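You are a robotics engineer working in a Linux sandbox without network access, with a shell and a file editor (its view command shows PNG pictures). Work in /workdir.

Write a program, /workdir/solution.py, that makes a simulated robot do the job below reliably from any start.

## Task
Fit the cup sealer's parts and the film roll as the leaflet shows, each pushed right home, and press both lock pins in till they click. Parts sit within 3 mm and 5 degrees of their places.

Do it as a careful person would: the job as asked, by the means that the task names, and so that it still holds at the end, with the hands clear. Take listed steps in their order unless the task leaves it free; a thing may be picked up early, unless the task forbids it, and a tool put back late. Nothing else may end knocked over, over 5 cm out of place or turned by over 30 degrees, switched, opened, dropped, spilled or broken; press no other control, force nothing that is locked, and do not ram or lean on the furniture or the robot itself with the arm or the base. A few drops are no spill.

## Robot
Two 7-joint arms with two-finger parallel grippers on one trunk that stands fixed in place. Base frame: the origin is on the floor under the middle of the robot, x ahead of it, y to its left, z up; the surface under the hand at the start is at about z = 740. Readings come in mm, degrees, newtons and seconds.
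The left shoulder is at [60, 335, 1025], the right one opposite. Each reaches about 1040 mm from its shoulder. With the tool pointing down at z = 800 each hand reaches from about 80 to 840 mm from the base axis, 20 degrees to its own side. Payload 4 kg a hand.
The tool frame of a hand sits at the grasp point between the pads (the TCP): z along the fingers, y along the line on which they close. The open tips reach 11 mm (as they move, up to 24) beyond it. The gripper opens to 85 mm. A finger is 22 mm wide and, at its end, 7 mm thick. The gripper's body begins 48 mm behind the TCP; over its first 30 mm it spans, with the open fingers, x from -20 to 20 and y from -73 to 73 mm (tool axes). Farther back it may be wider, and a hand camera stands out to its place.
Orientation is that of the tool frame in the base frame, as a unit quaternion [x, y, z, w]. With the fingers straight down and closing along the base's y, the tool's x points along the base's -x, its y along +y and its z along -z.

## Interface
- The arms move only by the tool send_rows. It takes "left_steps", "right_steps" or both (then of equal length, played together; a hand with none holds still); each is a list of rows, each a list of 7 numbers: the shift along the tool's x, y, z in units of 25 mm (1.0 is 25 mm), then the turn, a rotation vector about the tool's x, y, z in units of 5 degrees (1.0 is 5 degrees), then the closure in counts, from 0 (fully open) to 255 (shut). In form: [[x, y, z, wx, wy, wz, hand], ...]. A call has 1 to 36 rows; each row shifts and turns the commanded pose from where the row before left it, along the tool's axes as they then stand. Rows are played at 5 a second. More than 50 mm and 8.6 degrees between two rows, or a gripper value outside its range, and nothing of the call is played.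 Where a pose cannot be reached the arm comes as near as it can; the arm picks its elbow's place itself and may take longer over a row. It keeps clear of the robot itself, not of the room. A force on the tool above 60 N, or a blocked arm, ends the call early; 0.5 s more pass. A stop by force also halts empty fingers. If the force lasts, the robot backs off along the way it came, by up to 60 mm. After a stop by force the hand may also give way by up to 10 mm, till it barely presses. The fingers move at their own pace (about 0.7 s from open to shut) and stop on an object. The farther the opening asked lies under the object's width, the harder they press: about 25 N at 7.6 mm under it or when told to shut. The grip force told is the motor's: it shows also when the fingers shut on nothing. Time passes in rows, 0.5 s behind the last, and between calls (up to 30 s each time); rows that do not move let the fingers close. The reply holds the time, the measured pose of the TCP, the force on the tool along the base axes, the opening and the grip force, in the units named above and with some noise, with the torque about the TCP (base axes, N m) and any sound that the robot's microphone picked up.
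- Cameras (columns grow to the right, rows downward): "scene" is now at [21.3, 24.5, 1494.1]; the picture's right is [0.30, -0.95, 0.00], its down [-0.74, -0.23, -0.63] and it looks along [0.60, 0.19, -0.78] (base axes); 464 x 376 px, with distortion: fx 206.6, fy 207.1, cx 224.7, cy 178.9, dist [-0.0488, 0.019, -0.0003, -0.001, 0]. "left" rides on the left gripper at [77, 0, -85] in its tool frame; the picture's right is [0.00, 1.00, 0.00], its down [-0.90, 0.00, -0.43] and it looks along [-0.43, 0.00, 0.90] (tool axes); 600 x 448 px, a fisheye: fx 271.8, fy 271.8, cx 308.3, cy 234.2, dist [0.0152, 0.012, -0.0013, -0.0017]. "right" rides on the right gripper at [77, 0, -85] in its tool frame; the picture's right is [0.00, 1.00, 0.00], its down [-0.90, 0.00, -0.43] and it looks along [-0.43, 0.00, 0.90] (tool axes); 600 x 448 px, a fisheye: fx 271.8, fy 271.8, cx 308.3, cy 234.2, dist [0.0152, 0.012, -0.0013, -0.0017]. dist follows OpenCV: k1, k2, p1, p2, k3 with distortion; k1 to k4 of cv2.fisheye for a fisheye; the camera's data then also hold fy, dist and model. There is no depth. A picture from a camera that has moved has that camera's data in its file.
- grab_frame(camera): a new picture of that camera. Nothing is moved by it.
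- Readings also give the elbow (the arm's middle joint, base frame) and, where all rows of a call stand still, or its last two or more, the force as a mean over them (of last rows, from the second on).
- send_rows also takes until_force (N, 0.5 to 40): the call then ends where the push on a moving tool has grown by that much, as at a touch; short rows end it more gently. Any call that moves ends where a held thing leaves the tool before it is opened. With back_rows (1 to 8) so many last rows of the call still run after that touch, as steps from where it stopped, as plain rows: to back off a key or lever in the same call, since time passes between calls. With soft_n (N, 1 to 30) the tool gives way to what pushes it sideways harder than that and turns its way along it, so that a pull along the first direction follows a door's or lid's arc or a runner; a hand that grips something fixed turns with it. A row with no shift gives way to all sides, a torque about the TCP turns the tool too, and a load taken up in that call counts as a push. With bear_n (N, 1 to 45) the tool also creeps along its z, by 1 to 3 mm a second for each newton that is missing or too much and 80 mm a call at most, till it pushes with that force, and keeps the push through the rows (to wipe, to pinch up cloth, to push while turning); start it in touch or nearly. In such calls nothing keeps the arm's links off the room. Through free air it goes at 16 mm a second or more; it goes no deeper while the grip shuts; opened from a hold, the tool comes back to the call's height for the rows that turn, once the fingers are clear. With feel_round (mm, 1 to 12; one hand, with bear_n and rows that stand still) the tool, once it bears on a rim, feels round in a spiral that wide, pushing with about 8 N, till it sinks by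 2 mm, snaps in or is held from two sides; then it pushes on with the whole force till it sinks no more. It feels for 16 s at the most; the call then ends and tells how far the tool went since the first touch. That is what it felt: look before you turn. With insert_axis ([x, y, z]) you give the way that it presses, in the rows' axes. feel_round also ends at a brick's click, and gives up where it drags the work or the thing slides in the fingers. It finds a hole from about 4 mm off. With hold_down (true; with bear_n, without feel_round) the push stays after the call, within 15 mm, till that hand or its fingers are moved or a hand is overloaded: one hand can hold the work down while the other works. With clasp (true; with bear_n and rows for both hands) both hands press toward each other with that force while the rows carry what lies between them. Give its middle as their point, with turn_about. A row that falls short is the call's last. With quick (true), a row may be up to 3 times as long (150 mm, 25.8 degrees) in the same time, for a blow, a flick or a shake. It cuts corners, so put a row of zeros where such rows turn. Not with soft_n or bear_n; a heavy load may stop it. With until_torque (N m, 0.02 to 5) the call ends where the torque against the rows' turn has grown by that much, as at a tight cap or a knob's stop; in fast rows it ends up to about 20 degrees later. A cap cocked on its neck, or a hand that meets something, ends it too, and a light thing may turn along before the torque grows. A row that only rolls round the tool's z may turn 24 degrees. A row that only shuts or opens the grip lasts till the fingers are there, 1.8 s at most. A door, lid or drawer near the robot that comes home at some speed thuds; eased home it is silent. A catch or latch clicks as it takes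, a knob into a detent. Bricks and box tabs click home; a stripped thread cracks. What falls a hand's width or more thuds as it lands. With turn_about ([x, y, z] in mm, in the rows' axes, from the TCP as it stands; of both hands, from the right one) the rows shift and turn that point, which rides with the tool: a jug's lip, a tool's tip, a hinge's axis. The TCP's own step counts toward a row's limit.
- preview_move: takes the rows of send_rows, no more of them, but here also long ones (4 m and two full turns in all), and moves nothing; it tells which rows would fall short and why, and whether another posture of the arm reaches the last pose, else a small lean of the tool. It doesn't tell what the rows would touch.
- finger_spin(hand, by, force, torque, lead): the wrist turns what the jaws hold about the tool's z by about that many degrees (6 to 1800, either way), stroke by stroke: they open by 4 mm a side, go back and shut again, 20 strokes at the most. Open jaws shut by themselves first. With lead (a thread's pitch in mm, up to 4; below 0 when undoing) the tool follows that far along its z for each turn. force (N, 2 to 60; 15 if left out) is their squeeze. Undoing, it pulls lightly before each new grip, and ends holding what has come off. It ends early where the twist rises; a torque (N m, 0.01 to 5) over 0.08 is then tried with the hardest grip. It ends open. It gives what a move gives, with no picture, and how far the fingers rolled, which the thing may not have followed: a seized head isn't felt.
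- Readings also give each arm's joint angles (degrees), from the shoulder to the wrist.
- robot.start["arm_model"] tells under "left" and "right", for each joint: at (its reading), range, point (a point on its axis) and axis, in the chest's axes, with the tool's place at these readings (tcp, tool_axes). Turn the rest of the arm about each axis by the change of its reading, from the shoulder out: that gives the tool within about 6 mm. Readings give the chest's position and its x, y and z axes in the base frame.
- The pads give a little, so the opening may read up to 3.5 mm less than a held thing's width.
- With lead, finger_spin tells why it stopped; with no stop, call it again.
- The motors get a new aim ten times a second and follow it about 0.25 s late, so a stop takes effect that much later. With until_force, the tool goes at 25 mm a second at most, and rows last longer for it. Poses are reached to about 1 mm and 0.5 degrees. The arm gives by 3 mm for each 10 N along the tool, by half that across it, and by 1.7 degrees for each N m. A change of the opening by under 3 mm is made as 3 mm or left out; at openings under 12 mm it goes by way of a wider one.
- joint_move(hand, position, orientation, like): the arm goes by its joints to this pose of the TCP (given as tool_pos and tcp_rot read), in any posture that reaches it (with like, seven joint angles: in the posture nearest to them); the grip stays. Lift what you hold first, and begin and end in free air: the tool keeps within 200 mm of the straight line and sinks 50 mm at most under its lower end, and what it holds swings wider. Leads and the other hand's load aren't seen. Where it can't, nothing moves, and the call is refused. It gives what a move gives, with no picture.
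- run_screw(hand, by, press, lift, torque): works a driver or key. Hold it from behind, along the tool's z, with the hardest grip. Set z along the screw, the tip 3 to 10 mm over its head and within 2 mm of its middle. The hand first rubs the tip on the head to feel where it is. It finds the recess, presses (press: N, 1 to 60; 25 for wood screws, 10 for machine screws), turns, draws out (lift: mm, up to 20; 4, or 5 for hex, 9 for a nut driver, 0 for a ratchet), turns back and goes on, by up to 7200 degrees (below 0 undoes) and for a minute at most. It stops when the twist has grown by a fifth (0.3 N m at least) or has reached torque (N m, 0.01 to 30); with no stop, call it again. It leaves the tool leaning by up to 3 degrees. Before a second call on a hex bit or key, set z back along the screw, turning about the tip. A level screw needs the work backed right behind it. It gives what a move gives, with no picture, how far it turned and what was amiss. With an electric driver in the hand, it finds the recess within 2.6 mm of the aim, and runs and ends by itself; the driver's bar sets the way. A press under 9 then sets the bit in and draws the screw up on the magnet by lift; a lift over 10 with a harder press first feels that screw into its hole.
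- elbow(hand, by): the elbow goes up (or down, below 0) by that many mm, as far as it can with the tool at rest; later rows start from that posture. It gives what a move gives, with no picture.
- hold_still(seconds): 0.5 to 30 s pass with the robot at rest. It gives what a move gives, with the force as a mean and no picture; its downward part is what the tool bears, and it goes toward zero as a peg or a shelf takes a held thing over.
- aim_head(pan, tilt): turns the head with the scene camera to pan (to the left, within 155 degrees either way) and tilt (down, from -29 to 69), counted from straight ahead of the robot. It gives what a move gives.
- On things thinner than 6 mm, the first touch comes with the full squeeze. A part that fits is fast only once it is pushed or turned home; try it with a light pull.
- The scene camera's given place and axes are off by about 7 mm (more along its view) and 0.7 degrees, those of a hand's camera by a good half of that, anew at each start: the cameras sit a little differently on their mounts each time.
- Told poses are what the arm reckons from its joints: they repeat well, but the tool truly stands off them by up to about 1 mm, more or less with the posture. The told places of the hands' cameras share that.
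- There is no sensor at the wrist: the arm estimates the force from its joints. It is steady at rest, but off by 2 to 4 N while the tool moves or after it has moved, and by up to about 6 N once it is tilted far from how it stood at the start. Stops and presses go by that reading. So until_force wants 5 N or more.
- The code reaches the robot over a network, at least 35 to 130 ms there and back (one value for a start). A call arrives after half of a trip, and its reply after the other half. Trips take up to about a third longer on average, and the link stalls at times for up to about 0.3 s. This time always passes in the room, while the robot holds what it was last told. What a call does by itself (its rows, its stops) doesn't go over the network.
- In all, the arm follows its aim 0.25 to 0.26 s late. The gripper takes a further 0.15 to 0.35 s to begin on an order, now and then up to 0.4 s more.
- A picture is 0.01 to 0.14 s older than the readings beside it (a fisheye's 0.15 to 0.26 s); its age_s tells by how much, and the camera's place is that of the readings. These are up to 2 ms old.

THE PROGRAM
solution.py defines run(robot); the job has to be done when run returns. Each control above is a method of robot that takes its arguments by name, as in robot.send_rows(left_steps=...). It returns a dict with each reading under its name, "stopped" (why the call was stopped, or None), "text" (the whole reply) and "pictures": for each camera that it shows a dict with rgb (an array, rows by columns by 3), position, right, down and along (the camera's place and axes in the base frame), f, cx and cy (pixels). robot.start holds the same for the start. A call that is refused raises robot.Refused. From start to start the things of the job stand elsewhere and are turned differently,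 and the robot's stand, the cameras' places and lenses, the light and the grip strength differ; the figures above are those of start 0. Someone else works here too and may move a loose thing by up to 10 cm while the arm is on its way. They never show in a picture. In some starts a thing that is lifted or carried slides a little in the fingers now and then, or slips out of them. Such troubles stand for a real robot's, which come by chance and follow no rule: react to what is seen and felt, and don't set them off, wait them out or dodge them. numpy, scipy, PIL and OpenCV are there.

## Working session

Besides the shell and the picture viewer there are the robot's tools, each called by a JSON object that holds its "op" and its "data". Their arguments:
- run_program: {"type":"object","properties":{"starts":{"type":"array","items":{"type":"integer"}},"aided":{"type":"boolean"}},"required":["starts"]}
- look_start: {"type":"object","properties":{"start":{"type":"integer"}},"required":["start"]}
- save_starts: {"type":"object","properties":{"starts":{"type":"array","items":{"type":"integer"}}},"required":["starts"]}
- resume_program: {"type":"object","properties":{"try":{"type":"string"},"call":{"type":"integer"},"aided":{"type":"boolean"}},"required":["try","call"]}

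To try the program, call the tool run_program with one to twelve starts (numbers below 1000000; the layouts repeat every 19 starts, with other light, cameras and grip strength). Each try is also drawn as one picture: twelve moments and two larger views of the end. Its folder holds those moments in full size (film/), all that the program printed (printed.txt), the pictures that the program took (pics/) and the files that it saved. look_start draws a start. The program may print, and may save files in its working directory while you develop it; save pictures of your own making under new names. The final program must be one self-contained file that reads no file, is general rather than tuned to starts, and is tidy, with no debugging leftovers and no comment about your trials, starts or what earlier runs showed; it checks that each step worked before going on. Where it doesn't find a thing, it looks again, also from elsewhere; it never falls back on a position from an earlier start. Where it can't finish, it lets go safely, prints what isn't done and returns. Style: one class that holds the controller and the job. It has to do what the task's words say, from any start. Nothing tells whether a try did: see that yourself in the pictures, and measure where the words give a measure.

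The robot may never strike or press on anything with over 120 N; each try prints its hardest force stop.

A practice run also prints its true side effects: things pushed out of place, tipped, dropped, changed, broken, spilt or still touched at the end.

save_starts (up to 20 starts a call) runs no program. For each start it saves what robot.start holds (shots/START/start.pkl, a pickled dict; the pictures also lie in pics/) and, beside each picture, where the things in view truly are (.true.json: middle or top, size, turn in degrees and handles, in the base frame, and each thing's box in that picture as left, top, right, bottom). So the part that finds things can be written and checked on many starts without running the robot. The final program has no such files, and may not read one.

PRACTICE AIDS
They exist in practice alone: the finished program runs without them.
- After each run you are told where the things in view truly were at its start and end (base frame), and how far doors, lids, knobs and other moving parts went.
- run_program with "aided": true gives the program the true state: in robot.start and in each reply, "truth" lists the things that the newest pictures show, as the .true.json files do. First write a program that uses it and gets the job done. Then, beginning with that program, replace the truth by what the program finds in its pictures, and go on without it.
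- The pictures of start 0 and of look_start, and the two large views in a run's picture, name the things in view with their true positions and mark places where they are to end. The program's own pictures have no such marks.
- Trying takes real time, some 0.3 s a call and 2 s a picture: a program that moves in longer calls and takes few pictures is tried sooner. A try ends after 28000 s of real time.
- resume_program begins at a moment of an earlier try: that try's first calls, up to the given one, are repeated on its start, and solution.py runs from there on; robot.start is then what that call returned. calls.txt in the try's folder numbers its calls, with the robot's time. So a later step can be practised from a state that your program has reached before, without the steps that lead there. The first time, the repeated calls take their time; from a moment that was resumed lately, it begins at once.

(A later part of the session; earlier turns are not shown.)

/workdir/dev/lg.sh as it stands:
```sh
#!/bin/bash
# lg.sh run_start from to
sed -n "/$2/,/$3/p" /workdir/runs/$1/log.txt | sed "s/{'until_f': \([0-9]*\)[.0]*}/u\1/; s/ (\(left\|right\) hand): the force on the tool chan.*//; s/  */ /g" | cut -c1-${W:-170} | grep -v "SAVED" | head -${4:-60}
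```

{"op": "run_program", "data": {"starts": [38,39,41,43,45,46,47,49,50,53,55,56], "aided": true}}

```text
start 38: the program ran to its end; ended at 1243 s after 751 calls; force stops 0; side effects: none; picture: runs/016_start38/film.png
truly, at the start (base frame, mm): cup sealer middle [523.0, 112.0, 938.0], turned 176.0 degrees; drip pan middle [348.0, -143.0, 755.0], turned -90.0 degrees; cup ring middle [411.0, -263.0, 757.0], turned -90.0 degrees; guide roller middle [516.0, -120.0, 813.0], turned -90.0 degrees; guide roller middle [516.0, -185.0, 813.0], turned -90.0 degrees; inner reel disc middle [501.0, 480.0, 783.0], turned -90.0 degrees; sealing film roll middle [416.0, 360.0, 811.0], turned -90.0 degrees; outer reel disc middle [327.0, 512.0, 767.0], turned -165.0 degrees; take-up spool middle [622.0, -218.0, 816.0], turned -135.0 degrees; lock pin middle [268.0, 407.0, 768.0], turned -75.0 degrees; lock pin middle [272.0, 257.0, 762.0], turned -148.0 degrees; right sealer tray middle [416.0, -205.0, 758.0], turned -90.0 degrees
truly, at the end (base frame, mm): cup sealer middle [488.0, 125.0, 938.0], turned -169.0 degrees; drip pan middle [473.0, 215.0, 765.0], turned -170.0 degrees; cup ring middle [475.0, 197.0, 879.0], turned -41.0 degrees; guide roller middle [580.0, 84.0, 895.0], turned 11.0 degrees; guide roller middle [419.0, 54.0, 895.0], turned 11.0 degrees; inner reel disc middle [620.0, 67.0, 979.0], turned 11.0 degrees; sealing film roll middle [613.0, 99.0, 978.0], turned 11.0 degrees; outer reel disc middle [602.0, 159.0, 979.0], turned 10.0 degrees; take-up spool middle [380.0, 62.0, 979.0], turned 11.0 degrees; lock pin middle [365.0, 143.0, 989.0], turned -50.0 degrees; lock pin middle [597.0, 186.0, 989.0], turned -89.0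 degrees
drip pan: the sealer may have been shifted
   REFUSED joint_move it found no way there; nothing moved
All parts are fitted.

start 39: the program ran to its end; ended at 1696 s after 1103 calls; force stops 0; side effects: none; picture: runs/016_start39/film.png
truly, at the start (base frame, mm): cup sealer middle [477.0, -2.0, 938.0], turned -94.0 degrees; drip pan middle [348.0, -243.0, 755.0], turned -90.0 degrees; cup ring middle [344.0, -379.0, 757.0], turned -79.0 degrees; guide roller middle [516.0, -220.0, 813.0], turned -90.0 degrees; guide roller middle [516.0, -285.0, 813.0], turned -90.0 degrees; inner reel disc middle [485.0, 385.0, 783.0], turned -89.0 degrees; sealing film roll middle [402.0, 263.0, 811.0], turned -89.0 degrees; outer reel disc middle [297.0, 408.0, 767.0], turned 118.0 degrees; take-up spool middle [641.0, -315.0, 816.0], turned 75.0 degrees; lock pin middle [328.0, 276.0, 768.0], turned 173.0 degrees; lock pin middle [260.0, 257.0, 754.0], turned 97.0 degrees; right sealer tray middle [416.0, -305.0, 758.0], turned -90.0 degrees
truly, at the end (base frame, mm): cup sealer middle [478.0, -3.0, 938.0], turned -94.0 degrees; drip pan middle [389.0, 3.0, 765.0], turned -94.0 degrees; cup ring middle [406.0, 2.0, 879.0], turned 27.0 degrees; guide roller middle [540.0, 75.0, 895.0], turned 86.0 degrees; guide roller middle [530.0, -88.0, 895.0], turned 86.0 degrees; inner reel disc middle [567.0, 110.0, 979.0], turned -94.0 degrees; sealing film roll middle [534.0, 112.0, 979.0], turned -94.0 degrees; outer reel disc middle [474.0, 116.0, 979.0], turned -94.0 degrees; take-up spool middle [513.0, -123.0, 979.0], turned -94.0 degrees; lock pin middle [446.0, 117.0, 989.0], turned 166.0 degrees; lock pin middle [264.0, 254.0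, 754.0], turned 99.0 degrees
inner reel disc: the inner disc does not go in as it should
film roll: the left hand finds no way to the place of the film roll
film roll: the right hand finds no way to the place of the film roll
right lock pin: the right hand met something on its way
right lock pin: the left hand met something on its way
right lock pin: the pin is no longer where it was seen
right lock pin: no hand finds a way to pick it and fit it
right lock pin: the pin slipped out of the right hand
Not done: right lock pin

start 41: the program ran to its end; ended at 1155 s after 779 calls; force stops 0; side effects: none; picture: runs/016_start41/film.png
truly, at the start (base frame, mm): cup sealer middle [533.0, 66.0, 938.0], turned -89.0 degrees; drip pan middle [398.0, -193.0, 755.0], turned -90.0 degrees; cup ring middle [461.0, -313.0, 757.0], turned -90.0 degrees; guide roller middle [566.0, -170.0, 813.0], turned -90.0 degrees; guide roller middle [566.0, -235.0, 813.0], turned -90.0 degrees; inner reel disc middle [551.0, 430.0, 783.0], turned -90.0 degrees; sealing film roll middle [466.0, 310.0, 811.0], turned -90.0 degrees; outer reel disc middle [403.0, 459.0, 767.0], turned 169.0 degrees; take-up spool middle [571.0, -325.0, 822.0], turned -90.0 degrees; lock pin middle [277.0, 327.0, 762.0], turned 137.0 degrees; lock pin middle [358.0, 155.0, 762.0], turned -111.0 degrees; right sealer tray middle [466.0, -255.0, 758.0], turned -90.0 degrees
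truly, at the end (base frame, mm): cup sealer middle [533.0, 66.0, 938.0], turned -89.0 degrees; drip pan middle [444.0, 64.0, 765.0], turned -89.0 degrees; cup ring middle [461.0, 64.0, 879.0], turned -34.0 degrees; guide roller middle [589.0, 149.0, 895.0], turned 91.0 degrees; guide roller middle [593.0, -15.0, 895.0], turned 91.0 degrees; inner reel disc middle [612.0, 186.0, 979.0], turned 91.0 degrees; sealing film roll middle [579.0, 185.0, 978.0], turned 92.0 degrees; outer reel disc middle [519.0, 184.0, 979.0], turned 92.0 degrees; take-up spool middle [578.0, -51.0, 979.0], turned 91.0 degrees; lock pin middle [496.0, -53.0, 989.0], turned -9.0 degrees; lock pin middle [491.0, 183.0, 989.0], turned -124.0 degrees
film roll: the left hand finds no way to the place of the film roll
All parts are fitted.

start 43: the program ran to its end; ended at 404 s after 235 calls; force stops 0; side effects: none; picture: runs/016_start43/film.png
truly, at the start (base frame, mm): cup sealer middle [478.0, 54.0, 938.0], turned -88.0 degrees; drip pan middle [348.0, -193.0, 755.0], turned -90.0 degrees; cup ring middle [411.0, -313.0, 757.0], turned -90.0 degrees; guide roller middle [516.0, -170.0, 813.0], turned -90.0 degrees; guide roller middle [516.0, -235.0, 813.0], turned -90.0 degrees; inner reel disc middle [501.0, 430.0, 783.0], turned -90.0 degrees; sealing film roll middle [416.0, 310.0, 811.0], turned -90.0 degrees; outer reel disc middle [331.0, 430.0, 767.0], turned -90.0 degrees; take-up spool middle [618.0, -253.0, 816.0], turned -26.0 degrees; lock pin middle [351.0, 236.0, 762.0], turned 118.0 degrees; lock pin middle [254.0, 220.0, 762.0], turned 154.0 degrees
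truly, at the end (base frame, mm): cup sealer middle [478.0, 54.0, 938.0], turned -88.0 degrees; drip pan middle [348.0, -193.0, 755.0], turned -90.0 degrees; cup ring middle [411.0, -313.0, 757.0], turned -90.0 degrees; guide roller middle [516.0, -170.0, 813.0], turned -90.0 degrees; guide roller middle [516.0, -235.0, 813.0], turned -90.0 degrees; inner reel disc middle [501.0, 430.0, 783.0], turned -90.0 degrees; sealing film roll middle [416.0, 310.0, 811.0], turned -90.0 degrees; outer reel disc middle [331.0, 430.0, 767.0], turned -90.0 degrees; take-up spool middle [618.0, -253.0, 816.0], turned -26.0 degrees; lock pin middle [351.0, 236.0, 762.0], turned 118.0 degrees; lock pin middle [254.0, 220.0, 762.0], turned 154.0 degrees
Not done: drip pan, cup ring, left guide roller, right guide roller, inner reel disc, film roll, outer reel disc, take-up spool, left lock pin, right lock pin

start 45: the program ran to its end; ended at 1117 s after 738 calls; force stops 0; side effects: none; picture: runs/016_start45/film.png
truly, at the start (base frame, mm): cup sealer middle [481.0, 49.0, 938.0], turned -93.0 degrees; drip pan middle [348.0, -193.0, 755.0], turned -90.0 degrees; cup ring middle [411.0, -313.0, 757.0], turned -90.0 degrees; guide roller middle [516.0, -170.0, 813.0], turned -90.0 degrees; guide roller middle [516.0, -235.0, 813.0], turned -90.0 degrees; inner reel disc middle [501.0, 430.0, 783.0], turned -90.0 degrees; sealing film roll middle [416.0, 310.0, 811.0], turned -90.0 degrees; outer reel disc middle [309.0, 448.0, 767.0], turned 173.0 degrees; take-up spool middle [542.0, -427.0, 816.0], turned 166.0 degrees; lock pin middle [249.0, 258.0, 762.0], turned -152.0 degrees; lock pin middle [246.0, 186.0, 762.0], turned -18.0 degrees;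 right sealer tray middle [416.0, -255.0, 758.0], turned -90.0 degrees
truly, at the end (base frame, mm): cup sealer middle [481.0, 49.0, 938.0], turned -93.0 degrees; drip pan middle [392.0, 53.0, 765.0], turned -93.0 degrees; cup ring middle [409.0, 53.0, 879.0], turned -53.0 degrees; guide roller middle [534.0, -36.0, 895.0], turned 87.0 degrees; guide roller middle [543.0, 127.0, 895.0], turned -93.0 degrees; inner reel disc middle [569.0, 162.0, 979.0], turned 87.0 degrees; sealing film roll middle [536.0, 163.0, 978.0], turned 87.0 degrees; outer reel disc middle [476.0, 167.0, 979.0], turned -93.0 degrees; take-up spool middle [517.0, -71.0, 979.0], turned 87.0 degrees; lock pin middle [435.0, -67.0, 989.0], turned 165.0 degrees; lock pin middle [448.0, 169.0, 989.0], turned -19.0 degrees
right guide roller: the roller slipped out of the left hand
All parts are fitted.

start 46: the program ran to its end; ended at 1068 s after 698 calls; force stops 0; side effects: none; picture: runs/016_start46/film.png
truly, at the start (base frame, mm): cup sealer middle [474.0, -4.0, 938.0], turned -91.0 degrees; drip pan middle [354.0, -245.0, 755.0], turned 93.0 degrees; cup ring middle [400.0, -378.0, 757.0], turned 87.0 degrees; guide roller middle [516.0, -220.0, 813.0], turned -90.0 degrees; guide roller middle [516.0, -285.0, 813.0], turned -90.0 degrees; inner reel disc middle [501.0, 380.0, 783.0], turned -90.0 degrees; sealing film roll middle [416.0, 260.0, 811.0], turned -90.0 degrees; outer reel disc middle [319.0, 416.0, 767.0], turned 83.0 degrees; take-up spool middle [521.0, -375.0, 822.0], turned -90.0 degrees; lock pin middle [273.0, 305.0, 768.0], turned -30.0 degrees; lock pin middle [280.0, 35.0, 762.0], turned -175.0 degrees
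truly, at the end (base frame, mm): cup sealer middle [474.0, -4.0, 938.0], turned -91.0 degrees; drip pan middle [385.0, -3.0, 765.0], turned -91.0 degrees; cup ring middle [401.0, -3.0, 879.0], turned -97.0 degrees; guide roller middle [533.0, 77.0, 895.0], turned 89.0 degrees; guide roller middle [530.0, -87.0, 895.0], turned 89.0 degrees; inner reel disc middle [557.0, 113.0, 979.0], turned -91.0 degrees; sealing film roll middle [524.0, 114.0, 978.0], turned 89.0 degrees; outer reel disc middle [464.0, 114.0, 979.0], turned -91.0 degrees; take-up spool middle [515.0, -122.0, 979.0], turned 89.0 degrees; lock pin middle [433.0, -121.0, 989.0], turned -170.0 degrees; lock pin middle [436.0, 115.0, 989.0], turned 167.0 degrees
   REFUSED joint_move it found no way there; nothing moved
All parts are fitted.

start 47: the program ran to its end; ended at 1742 s after 1077 calls; force stops 0; side effects: none; picture: runs/016_start47/film.png
truly, at the start (base frame, mm): cup sealer middle [547.0, 101.0, 938.0], turned -10.0 degrees; drip pan middle [348.0, -143.0, 755.0], turned -90.0 degrees; cup ring middle [411.0, -263.0, 757.0], turned -90.0 degrees; guide roller middle [516.0, -120.0, 813.0], turned -90.0 degrees; guide roller middle [516.0, -185.0, 813.0], turned -90.0 degrees; inner reel disc middle [496.0, 480.0, 783.0], turned -94.0 degrees; sealing film roll middle [403.0, 366.0, 811.0], turned -94.0 degrees; outer reel disc middle [326.0, 492.0, 767.0], turned -94.0 degrees; take-up spool middle [521.0, -275.0, 822.0], turned -90.0 degrees; lock pin middle [278.0, 406.0, 768.0], turned 31.0 degrees; lock pin middle [307.0, 142.0, 762.0], turned -172.0 degrees; right sealer tray middle [416.0, -205.0, 758.0], turned -90.0 degrees
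truly, at the end (base frame, mm): cup sealer middle [548.0, 101.0, 938.0], turned -9.0 degrees; drip pan middle [533.0, 13.0, 765.0], turned -9.0 degrees; cup ring middle [536.0, 30.0, 879.0], turned -20.0 degrees; guide roller middle [638.0, 144.0, 895.0], turned -9.0 degrees; inner reel disc middle [444.0, 201.0, 979.0], turned 171.0 degrees; sealing film roll middle [439.0, 169.0, 978.0], turned 171.0 degrees; outer reel disc middle [429.0, 109.0, 979.0], turned -9.0 degrees; take-up spool middle [671.0, 124.0, 979.0], turned -9.0 degrees; lock pin middle [658.0, 42.0, 989.0], turned -67.0 degrees; lock pin middle [425.0, 81.0, 989.0], turned -155.0 degrees
truly, parts that move: door lever turns from 0 (shut) to 40 (open) degrees: -0 at the start, -0 to -0 on the way, -0 at the end
   REFUSED joint_move it found no way there; nothing moved
drip pan: the sealer may have been shifted
film roll: the right hand finds no way to the place of the film roll
left lock pin: the pin does not go in as it should
left lock pin: the pin is no longer where it was seen
right lock pin: the pin is no longer where it was seen
right lock pin: the fingers did not close on the pin as they should
All parts are fitted.

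start 49: the program ran to its end; ended at 1200 s after 776 calls; force stops 0; side effects: none; picture: runs/016_start49/film.png
truly, at the start (base frame, mm): cup sealer middle [475.0, 101.0, 938.0], turned 1.0 degrees; drip pan middle [398.0, -143.0, 755.0], turned -90.0 degrees; cup ring middle [461.0, -263.0, 757.0], turned -90.0 degrees; guide roller middle [566.0, -120.0, 813.0], turned -90.0 degrees; guide roller middle [566.0, -185.0, 813.0], turned -90.0 degrees; inner reel disc middle [551.0, 480.0, 783.0], turned -90.0 degrees; sealing film roll middle [466.0, 360.0, 811.0], turned -90.0 degrees; outer reel disc middle [351.0, 519.0, 767.0], turned -60.0 degrees; take-up spool middle [768.0, -271.0, 816.0], turned 104.0 degrees; lock pin middle [395.0, 358.0, 768.0], turned -87.0 degrees; lock pin middle [294.0, 282.0, 762.0], turned -97.0 degrees; right sealer tray middle [466.0, -205.0, 758.0], turned -90.0 degrees
truly, at the end (base frame, mm): cup sealer middle [475.0, 101.0, 938.0], turned 1.0 degrees; drip pan middle [477.0, 12.0, 765.0], turned 1.0 degrees; cup ring middle [476.0, 28.0, 879.0], turned -55.0 degrees; guide roller middle [556.0, 160.0, 895.0], turned 1.0 degrees; inner reel disc middle [355.0, 180.0, 979.0], turned -179.0 degrees; sealing film roll middle [356.0, 147.0, 978.0], turned -179.0 degrees; outer reel disc middle [357.0, 86.0, 979.0], turned -179.0 degrees; take-up spool middle [592.0, 145.0, 979.0], turned 1.0 degrees; lock pin middle [358.0, 58.0, 989.0], turned 124.0 degrees; lock pin middle [593.0, 63.0, 989.0], turned -64.0 degrees
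inner reel disc: the fingers did not close on the inner disc as they should
inner reel disc: the inner disc stands otherwise than planned for
   REFUSED joint_move it found no way there; nothing moved
All parts are fitted.

start 50: the program ran to its end; ended at 1052 s after 699 calls; force stops 0; side effects: none; picture: runs/016_start50/film.png
truly, at the start (base frame, mm): cup sealer middle [468.0, 69.0, 938.0], turned -90.0 degrees; drip pan middle [358.0, -187.0, 755.0], turned -90.0 degrees; cup ring middle [394.0, -325.0, 758.0], turned -7.0 degrees; guide roller middle [526.0, -164.0, 813.0], turned -90.0 degrees; guide roller middle [526.0, -229.0, 813.0], turned -90.0 degrees; inner reel disc middle [485.0, 429.0, 783.0], turned -92.0 degrees; sealing film roll middle [396.0, 312.0, 811.0], turned -92.0 degrees; outer reel disc middle [335.0, 444.0, 767.0], turned -91.0 degrees; take-up spool middle [531.0, -319.0, 822.0], turned -90.0 degrees; lock pin middle [319.0, 349.0, 768.0], turned 113.0 degrees; lock pin middle [293.0, 129.0, 762.0], turned 112.0 degrees; right sealer tray middle [426.0, -249.0, 758.0], turned -90.0 degrees
truly, at the end (base frame, mm): cup sealer middle [468.0, 68.0, 938.0], turned -89.0 degrees; drip pan middle [379.0, 67.0, 765.0], turned -89.0 degrees; cup ring middle [396.0, 68.0, 879.0], turned -56.0 degrees; guide roller middle [525.0, 151.0, 895.0], turned 91.0 degrees; guide roller middle [527.0, -13.0, 895.0], turned 91.0 degrees; inner reel disc middle [549.0, 187.0, 979.0], turned -89.0 degrees; sealing film roll middle [516.0, 187.0, 979.0], turned 91.0 degrees; outer reel disc middle [455.0, 186.0, 979.0], turned 90.0 degrees; take-up spool middle [512.0, -49.0, 979.0], turned -89.0 degrees;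 lock pin middle [430.0, -50.0, 989.0], turned 100.0 degrees; lock pin middle [427.0, 186.0, 989.0], turned 127.0 degrees
cup ring: the ring is no longer where it was seen
All parts are fitted.

start 53: the program ran to its end; ended at 362 s after 216 calls; force stops 0; side effects: none; picture: runs/016_start53/film.png
truly, at the start (base frame, mm): cup sealer middle [520.0, 6.0, 938.0], turned -86.0 degrees; drip pan middle [398.0, -243.0, 755.0], turned -90.0 degrees; cup ring middle [461.0, -363.0, 757.0], turned -90.0 degrees; guide roller middle [566.0, -220.0, 813.0], turned -90.0 degrees; guide roller middle [566.0, -285.0, 813.0], turned -90.0 degrees; inner reel disc middle [551.0, 380.0, 783.0], turned -90.0 degrees; sealing film roll middle [466.0, 260.0, 811.0], turned -90.0 degrees; outer reel disc middle [381.0, 380.0, 767.0], turned -90.0 degrees; take-up spool middle [716.0, -374.0, 816.0], turned 5.0 degrees; lock pin middle [285.0, 308.0, 762.0], turned -145.0 degrees; lock pin middle [326.0, 232.0, 768.0], turned 119.0 degrees; left sealer tray middle [466.0, 325.0, 751.0], turned -90.0 degrees
truly, at the end (base frame, mm): cup sealer middle [520.0, 6.0, 938.0], turned -86.0 degrees; drip pan middle [399.0, -243.0, 755.0], turned -90.0 degrees; cup ring middle [461.0, -363.0, 757.0], turned -90.0 degrees; guide roller middle [566.0, -220.0, 813.0], turned -90.0 degrees; guide roller middle [566.0, -285.0, 813.0], turned -90.0 degrees; inner reel disc middle [551.0, 380.0, 783.0], turned -90.0 degrees; sealing film roll middle [466.0, 260.0, 811.0], turned -90.0 degrees; outer reel disc middle [381.0, 380.0, 767.0], turned -90.0 degrees; take-up spool middle [716.0, -374.0, 816.0], turned 5.0 degrees; lock pin middle [285.0, 308.0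, 762.0], turned -145.0 degrees; lock pin middle [326.0, 232.0, 768.0], turned 119.0 degrees
Not done: drip pan, cup ring, left guide roller, right guide roller, inner reel disc, film roll, outer reel disc, take-up spool, left lock pin, right lock pin

start 55: the program ran to its end; ended at 377 s after 228 calls; force stops 0; side effects: none; picture: runs/016_start55/film.png
truly, at the start (base frame, mm): cup sealer middle [663.0, 0.0, 938.0], turned -172.0 degrees; drip pan middle [398.0, -243.0, 755.0], turned -90.0 degrees; cup ring middle [461.0, -363.0, 757.0], turned -90.0 degrees; guide roller middle [566.0, -220.0, 813.0], turned -90.0 degrees; guide roller middle [566.0, -285.0, 813.0], turned -90.0 degrees; inner reel disc middle [533.0, 385.0, 783.0], turned -92.0 degrees; sealing film roll middle [444.0, 269.0, 811.0], turned -92.0 degrees; outer reel disc middle [364.0, 392.0, 767.0], turned -92.0 degrees; take-up spool middle [571.0, -375.0, 822.0], turned -90.0 degrees; lock pin middle [360.0, 232.0, 768.0], turned 150.0 degrees; lock pin middle [332.0, 154.0, 762.0], turned -43.0 degrees; right sealer tray middle [466.0, -305.0, 758.0], turned -90.0 degrees
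truly, at the end (base frame, mm): cup sealer middle [663.0, 0.0, 938.0], turned -172.0 degrees; drip pan middle [399.0, -244.0, 755.0], turned -90.0 degrees; cup ring middle [461.0, -363.0, 757.0], turned -90.0 degrees; guide roller middle [566.0, -220.0, 813.0], turned -90.0 degrees; guide roller middle [566.0, -285.0, 813.0], turned -90.0 degrees; inner reel disc middle [533.0, 385.0, 783.0], turned -92.0 degrees; sealing film roll middle [444.0, 269.0, 811.0], turned -92.0 degrees; outer reel disc middle [364.0, 392.0, 767.0], turned -92.0 degrees; take-up spool middle [571.0, -375.0, 822.0], turned -90.0 degrees; lock pin middle [360.0, 232.0, 768.0], turned 150.0 degrees; lock pin middle [332.0, 154.0, 762.0], turned -43.0 degrees
   REFUSED joint_move it found no way there; nothing moved
Not done: drip pan, cup ring, left guide roller, right guide roller, inner reel disc, film roll, outer reel disc, take-up spool, left lock pin, right lock pin

start 56: the program ran to its end; ended at 1092 s after 706 calls; force stops 0; side effects: none; picture: runs/016_start56/film.png
truly, at the start (base frame, mm): cup sealer middle [563.0, 51.0, 938.0], turned -89.0 degrees; drip pan middle [448.0, -193.0, 755.0], turned -90.0 degrees; cup ring middle [417.0, -323.0, 757.0], turned 93.0 degrees; guide roller middle [616.0, -170.0, 813.0], turned -90.0 degrees; guide roller middle [616.0, -235.0, 813.0], turned -90.0 degrees; inner reel disc middle [595.0, 433.0, 783.0], turned -90.0 degrees; sealing film roll middle [509.0, 313.0, 811.0], turned -90.0 degrees; outer reel disc middle [425.0, 433.0, 767.0], turned -90.0 degrees; take-up spool middle [789.0, -349.0, 816.0], turned -160.0 degrees; lock pin middle [430.0, 311.0, 768.0], turned 166.0 degrees; lock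 pin middle [384.0, 90.0, 762.0], turned 60.0 degrees
truly, at the end (base frame, mm): cup sealer middle [564.0, 50.0, 938.0], turned -88.0 degrees; drip pan middle [474.0, 46.0, 765.0], turned -88.0 degrees; cup ring middle [492.0, 49.0, 879.0], turned 116.0 degrees; guide roller middle [618.0, 134.0, 895.0], turned 92.0 degrees; guide roller middle [623.0, -30.0, 895.0], turned 92.0 degrees; inner reel disc middle [641.0, 170.0, 979.0], turned 92.0 degrees; sealing film roll middle [609.0, 169.0, 979.0], turned 92.0 degrees; outer reel disc middle [548.0, 168.0, 979.0], turned -88.0 degrees; take-up spool middle [609.0, -67.0, 979.0], turned 92.0 degrees; lock pin middle [520.0, 167.0, 989.0], turned 104.0 degrees; lock pin middle [527.0, -69.0, 989.0], turned 124.0 degrees
cup ring: the ring is no longer where it was seen
   REFUSED joint_move it found no way there; nothing moved
All parts are fitted.
```

```bash
cd /workdir/dev; for s in 43 53 55; do echo == $s; ./lg.sh 016_start$s "PLAN drip" "FAILED" 22; done; grep -h "held" ../runs/016_*/log.txt | wc -l
```

```text
== 43
[57 136s] PLAN drip pan left cost 82 tilt 25 w 40 cam up n=10 1.1s
[64 179s] track pan [0.5 2. 1.1] at [ 348.1 -190.7 746.4] 0.64 0.89 0.85 [122] err [-0.1 -2.3 -0.4] -0
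[70 185s] track pan [ 0. -0.5 -0.1] at [ 348.1 -191.2 746.2] 0.54 0.83 0.83 [122 159] err [-0.1 -1.8 -0.2] -0
[76 191s] track pan [ 0.1 -0.1 0. ] at [ 348.2 -191.2 746.2] 0.69 0.82 0.82 [122 159 193] err [-0.2 -1.8 -0.2] -0
[81 196s] grip left 40.2 25.4
[87 202s] held 0.94 true-est [0.1 1.3 0.5] -0
[90 206s] held 0.83 true-est [0.5 1.4 0.2] -0
[90 206s] sealer [-1.3 0.9 0.6 -0. ] 0.90/217
[99 218s] held [-1.6 -0.1 -2.6 -0. ]0.93 [ 0.4 0. -3.7 -0. ]0.61 true-est [ 0.5 1.8 -0.1] -1
[112 243s] held [-0.1 0.8 -2. 0. ]0.85 [-0.1 0.8 -2.1 0. ]0.84 true-est [ 0.2 0.5 -0.4] -0
[116 247s] held 0.82 true-est [0.4 0.9 0. ] -0
[116 247s] sealer [-0. -0.2 -0.2 0. ] 0.92/226
[125 259s] held [ 0.1 -0.2 -1.5 -0. ]0.79 [ 0.2 -0.4 -1.6 -0. ]0.77 true-est [ 0.5 0.9 -0.7] 2
[133 269s] held [-0.1 0.4 1.6 0. ]0.75 [-0.1 0.3 1.5 0. ]0.74 true-est [-0. 0.5 -0.1] 0
[137 272s] held 0.78 true-est [-0.1 1.2 -0.3] -0
[137 272s] sealer [-0.1 0.1 -0.2 0. ] 0.89/227
[146 285s] held [ 0.2 -0.2 -1.5 -0. ]0.78 [ 0.2 -0.3 -1.5 -0. ]0.78 true-est [ 0.7 1.3 -0.3] 1
[154 294s] held [-0.2 0.3 1.5 0. ]0.77 [-0.1 0.2 1.5 0. ]0.75 true-est [-0.1 1.3 0. ] -0
[158 298s] held 0.77 true-est [0. 0.3 0.5] -0
[158 298s] sealer [ 0.1 -0.2 -0.2 0. ] 0.89/229
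[167 310s] held [ 0.2 -0.2 -1.5 -0. ]0.77 [ 0.2 -0.3 -1.6 -0. ]0.78 true-est [ 0.7 1. -1.1] 2
[175 319s] held [-0.2 0.4 1.6 0. ]0.75 [-0.2 0.4 1.6 0. ]0.70 true-est [ 0. 1. -0.3] -0
== 53
[49 118s] PLAN drip pan left cost 85 tilt 25 w 40 cam up n=2 3.5s
[56 161s] track pan [1.3 1.1 1.9] at [ 398.3 -242.9 746.3] 0.53 0.88 0.88 [118] err [-0.3 -0. -0.3] -0
[62 167s] track pan [-0.1 0. 0.1] at [ 398.2 -242.9 746.4] 0.69 0.89 0.88 [118 153] err [-0.2 -0.1 -0.4] -0
[65 170s] track pan [-0. -0.1 0. ] at [ 398.2 -243. 746.5] 0.60 0.88 0.88 [118 153 183] err [-0.2 -0. -0.5] -0
[70 176s] grip left 40.0 37.5
[76 181s] held 0.94 true-est [ 0.2 -0.1 0.4] -0
[79 185s] held 0.86 true-est [-0.4 -0. -0. ] -0
[79 185s] sealer [ 0.1 0.5 0.3 -0. ] 0.91/183
[88 197s] held [ 0.3 -0. -1.5 -0. ]0.76 [ 0.2 0.1 -1.4 -0. ]0.79 true-est [ 1.1 0.1 -1.2] 2
[96 206s] held [-0.2 0.2 1.6 0. ]0.86 [-0.2 0.1 1.5 0. ]0.83 true-est [-0.1 0.5 0.5] 0
[100 211s] held 0.91 true-est [-0. -0.6 1. ] -0
[100 211s] sealer [-0.2 0.1 0. 0. ] 0.91/216
[109 222s] held [ 0.2 -0.1 -1.5 -0. ]0.76 [ 0.1 0.1 -1.4 -0. ]0.77 true-est [-0.1 0.2 -1.3] 1
[117 232s] held [-0.1 -0. 1.4 0. ]0.85 [-0.1 -0.1 1.4 0. ]0.82 true-est [-0.6 -0. 0.4] 0
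[121 236s] held 0.85 true-est [ 0.3 0.1 -0. ] -0
[121 236s] sealer [0.2 0. 0.2 0. ] 0.91/184
[130 248s] held [ 0.2 -0. -1.5 -0. ]0.73 [ 0.1 0.1 -1.4 -0. ]0.75 true-est [ 0.5 0.1 -1.4] 2
[138 258s] held [-0.1 -0.1 1.4 0. ]0.84 [-0.1 -0.2 1.4 0. ]0.81 true-est [ 0.5 -0. 0.3] 0
[142 262s] held 0.84 true-est [-0.2 -0.2 -0.2] -0
[142 262s] sealer [0.1 0.2 0.2 0. ] 0.92/183
[151 274s] held [ 0.2 -0. -1.5 -0. ]0.73 [ 0.1 0.1 -1.4 -0. ]0.75 true-est [ 0.6 0. -0.7] 2
[159 283s] held [-0.2 -0.1 1.4 0. ]0.83 [-0.2 -0.2 1.4 0. ]0.82 true-est [-0.6 0.1 0.3] 0
== 55
[45 107s] PLAN drip pan left cost 82 tilt 18 w 40 cam up n=2 4.5s
[52 150s] track pan [-0.2 0.7 1.9] at [ 398.2 -243.3 746.2] 0.52 0.87 0.85 [126] err [-0.2 0.3 -0.2] -0
[58 156s] track pan [-0.2 -0.2 -0.3] at [ 398. -243.5 745.8] 0.59 0.87 0.86 [126 167] err [-0. 0.5 0.2] -0
[64 161s] track pan [-0. -0.1 -0.1] at [ 398. -243.6 745.8] 0.67 0.85 0.84 [126 167 206] err [0. 0.5 0.2] -0
[69 167s] grip left 40.0 25.6
[75 173s] held 0.85 true-est [ 0.1 -0.4 -0.2] -0
[75 173s] route left 3 [40. 20.93] 14.6s
 REFUSED joint_move it found no way there; nothing moved
[87 192s] held [ 0. 0.3 -2.7 -0. ]0.88 [ 0. 0.2 -2.7 -0. ]0.88 true-est [-0.1 -0.7 -0.4] -0
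[91 196s] held 0.86 true-est [ 0.3 -0.6 -0.1] -0
[91 196s] sealer [1.1 0.4 0.1 0. ] 0.90/209
[100 208s] held [-1.5 -1.7 -1.4 0. ]0.92 [-1.8 -1.8 -1.3 -0. ]0.92 true-est [ 1.6 -1. 0.9] 1
[108 217s] held [ 1. 1.7 1.6 -0. ]0.78 [ 1.4 1.6 1.4 -0. ]0.77 true-est [ 0.9 -0.2 -0.3] 1
[112 221s] held 0.81 true-est [ 0.9 -0.2 0.2] -0
[112 221s] sealer [ 0. -0.1 0.1 -0. ] 0.93/210
[121 233s] held [-1.1 -1.3 -1.4 -0. ]0.91 [-1.3 -1.6 -1.5 -0. ]0.91 true-est [ 2.3 -0.3 0.4] 1
[129 242s] held [ 1. 1.7 1.7 -0. ]0.78 [ 1.1 1.7 1.6 -0. ]0.74 true-est [ 1.1 -0.3 -0.1] 1
[133 246s] held 0.78 true-est [ 1.1 -0.8 0.2] 1
[133 246s] sealer [ 0.1 -0.1 0. -0. ] 0.91/195
[142 258s] held [-0.9 -1.3 -1.5 -0. ]0.88 [-1. -1.5 -1.6 -0. ]0.87 true-est [ 2. -1. 0.7] 1
[150 267s] held [0.8 1.3 1.5 0. ]0.72 [ 0.9 1.5 1.6 -0. ]0.70 true-est [ 0.7 -0.8 0.2] 0
[154 271s] held 0.73 true-est [ 1. -0.7 0.9] 1
429
```

```bash
cd /workdir/dev; for s in 38 39 41 45 46 47 49 50 56; do echo == $s; grep "PLAN\|held.*\[.*true-est\|held [0-9.]* [0-9.]* \|PUT BACK\|entered\|^[a-z]" ../runs/016_start$s/log.txt | grep -B1 -v PLAN | grep -v "^--" | sed 's/  */ /g; s/\[ /[/g' | cut -c1-130; done
```

```text
== 38
[44 109s] PLAN drip pan left cost 70 tilt 35 w 40 cam dn n=5 2.4s
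[87 227s] held [0.3 0.3 0.6 -0. ]0.72 [0.5 0.3 0.6 -0. ]0.70 true-est [0.4 0.2 -0.7] -1
drip pan: the sealer may have been shifted
[138 333s] held [-0.8 -0.4 0.4 -0. ]0.74 [-0.7 -0.4 0.4 -0. ]0.71 true-est [1.3 -0.1 -1.8] 1
[454 830s] PLAN film roll left cost 88 tilt 35 w 13.2 cam up n=4 3.7s
[489 874s] held [0.1 0. 0.4 -0.2]0.95 0.71 true-est [0.5 -0.5 0.4] 0
[498 883s] held [0.1 0. 0.4 -0.3]0.95 0.66 true-est [0.1 0.1 0.2] -0
== 39
[48 115s] PLAN drip pan left cost 84 tilt 18 w 40 cam up n=2 1.6s
[89 195s] held [-1.5 -0.8 -0.9 0. ]0.94 [-2. -0.7 -0.6 -0. ]0.95 true-est [1.9 0.1 0.9] 1
[97 205s] held [0.6 1.7 -2.4 -0. ]0.81 [2.1 1.4 -3.4 0. ]0.88 true-est [0.1 0.3 0.4] 0
[110 222s] held [-1.9 -0.9 -0.7 -0. ]0.98 [-1.8 -1. -0.8 -0. ]0.89 true-est [2. 0. 1.] 0
[130 251s] entered True 5
[152 287s] PLAN cup ring right cost 61 tilt 0 w 6.4 cam dn n=10 1.9s
[198 350s] held [0. 0.3 0.5 0.4]0.72 [0.1 0.8 1. 0.3]0.65 true-est [-0.6 -0.5 0.5] -0
[224 380s] PLAN left guide roller right cost 55 tilt 20 w 17.7 cam dn n=10 2.5s
[263 428s] held [-0.1 0.2 -4. -0. ]0.76 [-0.2 0.3 -4. -0. ]0.70 true-est [-0.2 0.4 1.2] 0
[368 588s] PLAN inner reel disc left cost 61 tilt 45 w 4 cam dn n=7 1.1s
[420 659s] entered True 2
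inner reel disc: the inner disc does not go in as it should
[459 728s] PLAN film roll left cost 112 tilt 35 w 13.2 cam up n=8 3.9s
[496 778s] held [0.7 0.5 3.5 -0.6]0.92 [0.7 0.6 3.5 -0.6]0.88 true-est [-0.3 -0.9 0.2] -0
film roll: the left hand finds no way to the place of the film roll
film roll: the left hand finds no way to the place of the film roll
[497 780s] PUT BACK
[508 804s] PLAN film roll left cost 105 tilt 35 w 13.2 cam up n=8 3.1s
[548 862s] held [-0.3 0.1 -2. 0.6]0.66 [-0.4 0.1 -2. 0.6]0.59 true-est [0.4 0.1 0.6] -1
film roll: the right hand finds no way to the place of the film roll
film roll: the right hand finds no way to the place of the film roll
[549 864s] PUT BACK
[558 878s] held [-0.1 -0. -0.6 -0.4]0.79 [-0. 0.2 -0.7 -0.4]0.79 true-est [-0.2 0.2 0.4] -0
[565 895s] PLAN film roll right cost 90 tilt 35 w 13.2 cam dn n=8 3.4s
[602 945s] held [0.2 0.6 0.3 -1. ]0.90 [0.2 0.7 0.2 -1.1]0.84 true-est [-0.3 -0.5 1.1] 0
[694 1081s] PLAN take-up spool right cost 40 tilt 45 w 44 cam up n=12 1.7s
[730 1129s] held [-1.4 0.2 0.2 -0. ]0.91 [-1.4 0.2 0.1 -0. ]0.89 true-est [0.5 0. 0.4] -1
[743 1148s] held [-0.3 0.3 1.9 -0. ]0.83 0.02 [-0.4 0.2 6.2 -0. ]0.70 true-est [-0.8 0.3 0.5] 0
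[828 1267s] PLAN right lock pin right cost 100 tilt 75 w 16 cam dn n=6 0.6s
right lock pin: the right hand met something on its way
[842 1286s] PLAN right lock pin right cost 98 tilt 75 w 16 cam dn n=6 0.6s
right lock pin: the right hand met something on its way
[862 1309s] PLAN right lock pin right cost 98 tilt 75 w 16 cam dn n=6 0.7s
right lock pin: the left hand met something on its way
[881 1338s] PLAN right lock pin left cost 94 tilt 75 w 16 cam dn n=6 0.6s
right lock pin: the left hand met something on its way
[895 1354s] PLAN right lock pin left cost 94 tilt 75 w 16 cam dn n=6 0.7s
right lock pin: the pin is no longer where it was seen
[933 1419s] PLAN right lock pin right cost 135 tilt 75 w 16 cam dn n=4 0.5s
right lock pin: the right hand met something on its way
[956 1453s] PLAN right lock pin right cost 105 tilt 75 w 16 cam dn n=4 0.6s
right lock pin: the right hand met something on its way
[980 1487s] PLAN right lock pin right cost 94 tilt 75 w 16 cam dn n=4 0.5s
right lock pin: the pin is no longer where it was seen
[1012 1533s] PLAN right lock pin left cost 70 tilt 15 w 16 cam up n=9 1.8s
right lock pin: the pin is no longer where it was seen
[1034 1578s] PLAN right lock pin right cost 123 tilt 75 w 16 cam dn n=4 0.5s
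right lock pin: the pin is no longer where it was seen
right lock pin: no hand finds a way to pick it and fit it
[1073 1651s] PLAN right lock pin left cost 111 tilt 75 w 16 cam dn n=6 0.6s
right lock pin: the pin slipped out of the right hand
== 41
[45 110s] PLAN drip pan left cost 73 tilt 25 w 40 cam up n=4 2.0s
[87 189s] held [0.5 0.2 -1.6 0. ]0.71 [0.2 -0. -1.5 0. ]0.68 true-est [1.9 0.3 -1.5] 2
[95 198s] held [-0.2 0.2 1.6 -0. ]0.81 [-0.2 0.2 1.6 -0. ]0.79 true-est [1.6 -0.1 -0.7] 0
[108 215s] held [-0.5 -0.6 -1.4 0. ]0.79 [0.1 -0. -1.5 0. ]0.69 true-est [2.3 0.4 -1.3] 1
[116 224s] held [-0.1 0. 1.5 -0. ]0.80 [-0.1 0. 1.4 -0. ]0.79 true-est [1.2 0.1 -0.4] -0
[129 240s] held [0.3 0.1 -1.6 -0. ]0.73 [0.1 -0.1 -1.5 0. ]0.70 true-est [2.1 0.4 -1.5] 1
[137 249s] held [-0.1 0. 1.5 0. ]0.80 [-0.1 0. 1.4 -0. ]0.79 true-est [1.2 0.1 0.6] 0
[150 264s] held [0.4 0.2 -1.5 -0. ]0.74 [0.5 0.3 -1.5 -0. ]0.72 true-est [1.9 -0. -2. ] 1
[173 298s] PLAN cup ring right cost 54 tilt 0 w 6.4 cam dn n=10 1.8s
[205 340s] held [-0. 0.5 0.4 -0.3]0.64 [0.1 0.9 0.8 -0.2]0.61 true-est [0.3 -0.2 -0.3] 0
[424 654s] PLAN film roll left cost 112 tilt 35 w 13.2 cam dn n=8 4.8s
[462 704s] held [-0.3 0.1 -1. -1.2]0.77 [-0.3 0.1 -1. -1.2]0.73 true-est [-0. -0.8 0.4] -0
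film roll: the left hand finds no way to the place of the film roll
film roll: the left hand finds no way to the place of the film roll
[463 705s] PUT BACK
[471 718s] held [0.1 0.5 -0.6 0.4]0.62 [0.1 0.3 -0.6 0.5]0.61 true-est [0.7 -0.8 -0.1] -0
[662 1000s] PLAN left lock pin left cost 62 tilt 15 w 16 cam up n=34 3.2s
[716 1064s] entered True 5
[721 1076s] PLAN right lock pin left cost 30 tilt 30 w 16 cam dn n=18 3.6s
[771 1134s] entered True 2
== 45
[47 114s] PLAN drip pan left cost 88 tilt 25 w 40 cam up n=4 2.9s
[81 184s] held [-0.2 0.2 -1.1 -0. ]0.80 [-0.1 0.1 -1.2 -0. ]0.74 true-est [0.2 0.2 -1.4] 1
[221 375s] PLAN right guide roller left cost 75 tilt 30 w 17.7 cam dn n=4 1.1s
right guide roller: the roller slipped out of the left hand
[266 444s] PLAN right guide roller left cost 73 tilt 30 w 17.7 cam dn n=4 1.3s
[310 503s] held [0.1 0.3 -0.7 0. ]0.89 [-0.2 0.3 -0.5 0. ]0.85 true-est [0.6 0.1 0.1] -1
[339 549s] PLAN inner reel disc left cost 77 tilt 45 w 4 cam dn n=7 1.1s
[387 613s] held [-0.6 0.5 -3.7 0. ]0.93 [-0.7 0.7 -3.9 0. ]0.90 true-est [-0.1 -0.3 0.5] -0
[486 774s] PLAN outer reel disc right cost 51 tilt 30 w 26 cam dn n=8 1.8s
[524 827s] held [-0.4 0.9 -3.5 0. ]0.89 [-0.4 0.9 -3.6 0. ]0.88 true-est [0.3 0.3 1.3] 0
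[555 870s] PLAN take-up spool right cost 35 tilt 45 w 44 cam dn n=14 1.8s
[598 932s] held [-0.2 -0. -0.9 -0. ]0.75 [-0.2 -0. -0.9 -0. ]0.71 true-est [0. 0.4 0.8] -0
== 46
[47 113s] PLAN drip pan right cost 128 tilt 18 w 40 cam up n=2 9.2s
[82 188s] held [-0.9 -1.1 -1.1 0. ]0.77 [-0.8 -1.5 -1.4 0. ]0.75 true-est [0.5 0.1 -0. ] -1
[112 241s] PLAN cup ring right cost 55 tilt 0 w 6.4 cam dn n=10 1.8s
[152 293s] held [-0.3 1.1 0.9 0.5]0.60 [-0.2 0.8 0.8 0.7]0.55 true-est [-0.3 0.5 0.7] 0
[165 305s] held [0.6 10. -2.5 0.4]0.44 [0.5 1.1 -3.5 0.4]0.41 true-est [0.2 -0.5 4.8] 4
[256 427s] PLAN right guide roller left cost 83 tilt 20 w 17.7 cam dn n=5 1.4s
[304 495s] held [-1. 1.1 -0.6 -0. ]0.69 [0.5 0.1 -1.1 -0. ]0.65 true-est [0.4 -0.3 -0.7] -0
== 47
[50 126s] PLAN drip pan right cost 137 tilt 50 w 3 cam up n=24 4.0s
[93 219s] held [0.4 -1.1 -2.6 -0.5]0.90 [0.3 0.3 -1.8 -0.2]0.80 true-est [1.2 -0.5 -1.1] 2
[105 235s] held [0.7 2.1 2.6 0.2]0.90 [0.6 -0.6 -0.6 -0.7]0.75 true-est [1.2 -0.5 -1.6] -2
drip pan: the sealer may have been shifted
[172 388s] held [-0.2 1.6 2.2 0. ]0.78 0.52 true-est [0.8 0.1 -2. ] 3
[184 407s] PLAN cup ring right cost 71 tilt 0 w 6.4 cam dn n=12 2.3s
[224 459s] held [0. 0.2 0.3 -0.4]0.67 0.54 true-est [0.3 -0.4 0.4] 0
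[233 469s] held [-0. 0.2 0.2 -0.6]0.66 [0. 0.1 0.3 -0.7]0.63 true-est [0. -0.4 0.8] 0
[454 807s] PLAN film roll right cost 109 tilt 35 w 13.2 cam dn n=6 2.0s
[492 858s] held [0.1 0. -0.3 -0.1]0.67 0.56 true-est [-0.1 0.1 -0. ] 1
film roll: the right hand finds no way to the place of the film roll
film roll: the right hand finds no way to the place of the film roll
[492 858s] PUT BACK
[502 878s] PLAN film roll right cost 99 tilt 35 w 13.2 cam dn n=6 2.8s
[537 928s] held [-0.2 0.2 -0.2 0.5]0.78 [-0.2 0.2 -0.2 0.5]0.77 true-est [-0.3 -0.1 0.3] 0
[692 1168s] PLAN left lock pin left cost 60 tilt 15 w 16 cam dn n=36 2.6s
[745 1236s] entered True 5
left lock pin: the pin does not go in as it should
left lock pin: the pin does not go in as it should
[777 1279s] PUT BACK
[788 1302s] PLAN left lock pin left cost 40 tilt 15 w 16 cam dn n=36 2.8s
left lock pin: the pin is no longer where it was seen
[808 1338s] PLAN left lock pin left cost 57 tilt 15 w 16 cam dn n=38 2.6s
left lock pin: the pin is no longer where it was seen
[839 1385s] PLAN left lock pin left cost 57 tilt 15 w 16 cam dn n=36 2.7s
[899 1463s] entered True 14
[904 1476s] PLAN right lock pin left cost 54 tilt 30 w 16 cam dn n=14 2.4s
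right lock pin: the pin is no longer where it was seen
[931 1520s] PLAN right lock pin left cost 56 tilt 30 w 16 cam up n=14 2.3s
right lock pin: the fingers did not close on the pin as they should
[968 1574s] PLAN right lock pin left cost 56 tilt 30 w 16 cam up n=14 2.3s
right lock pin: the fingers did not close on the pin as they should
== 49
[47 114s] PLAN drip pan right cost 89 tilt 18 w 40 cam up n=1 2.9s
[95 214s] held [-1.6 -0.3 -0.4 0. ]0.90 [-1.7 -0.3 -0.4 0. ]0.88 true-est [2.3 0.2 0.2] -1
[133 274s] PLAN cup ring right cost 45 tilt 0 w 6.4 cam dn n=12 3.3s
[173 319s] held [-0. 0.1 -0.3 -0.7]0.59 [-0. 0.3 -0. -0.7]0.57 true-est [0.3 -0.5 -0.8] 0
[328 536s] PLAN inner reel disc left cost 68 tilt 60 w 75 cam up n=4 1.0s
inner reel disc: the fingers did not close on the inner disc as they should
[369 598s] PLAN inner reel disc left cost 73 tilt 60 w 4 cam up n=4 0.9s
inner reel disc: the inner disc stands otherwise than planned for
[382 619s] PLAN inner reel disc left cost 69 tilt 60 w 4 cam up n=6 1.5s
inner reel disc: the inner disc stands otherwise than planned for
[452 730s] PLAN film roll right cost 123 tilt 35 w 13.2 cam dn n=4 3.7s
[497 797s] held [-0.1 0. -0.2 0.5]0.77 0.66 true-est [-0.7 0.1 -0.4] -0
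[506 806s] held [-0.1 0. -0.3 0.4]0.76 0.62 true-est [-0.5 -0.3 -0.3] -0
[654 1035s] PLAN left lock pin left cost 52 tilt 15 w 16 cam dn n=27 2.2s
[714 1114s] entered True 8
== 50
[52 126s] PLAN drip pan left cost 81 tilt 18 w 40 cam up n=8 4.6s
[94 206s] held [-0.7 -1.3 -1.5 -0. ]0.83 [0.6 0.6 -1.4 -0. ]0.64 true-est [-0.3 -0.3 -0.7] 2
[108 224s] held [-2.3 -1. 0.9 0. ]0.94 0.67 true-est [-0.6 0.1 -1.3] 2
[120 242s] PLAN cup ring left cost 55 tilt 0 w 6.4 cam dn n=12 3.0s
cup ring: the ring is no longer where it was seen
[145 282s] PLAN cup ring left cost 64 tilt 0 w 6.4 cam dn n=12 2.2s
[194 343s] held [-0. 0.7 0.7 -0.1]0.56 0.43 true-est [0. 0.1 1.3] 0
[270 447s] PLAN right guide roller left cost 63 tilt 30 w 17.7 cam dn n=4 1.7s
[305 490s] held [-0.8 -0.4 0. -0. ]0.74 [-0.6 -0.4 0. -0. ]0.71 true-est [-0.3 -0.1 0.8] 1
== 56
[50 120s] PLAN drip pan left cost 72 tilt 18 w 40 cam up n=5 5.6s
[92 202s] held [1.3 0.6 -2.1 -0. ]0.84 [1.2 2.5 -1.1 -0. ]0.92 true-est [0.2 -0.5 -3.6] 1
[115 236s] PLAN cup ring left cost 54 tilt 0 w 6.4 cam dn n=12 14.6s
cup ring: the ring is no longer where it was seen
[141 279s] PLAN cup ring right cost 62 tilt 0 w 6.4 cam dn n=12 9.6s
[188 336s] held [0.1 -0.1 0.6 -0.5]0.57 0.46 true-est [-0.2 1.6 0.4] -0
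[197 350s] PLAN left guide roller right cost 48 tilt 20 w 17.7 cam dn n=10 1.2s
[232 392s] held [-1.1 0.4 -0. 0. ]0.71 0.48 true-est [-0.4 -0.1 -0.7] -0
[399 649s] PLAN film roll left cost 94 tilt 35 w 13.2 cam dn n=8 4.3s
[443 707s] held [0.3 0.2 0. -0.5]0.73 0.59 true-est [-1.1 0. 0.2] -1
```

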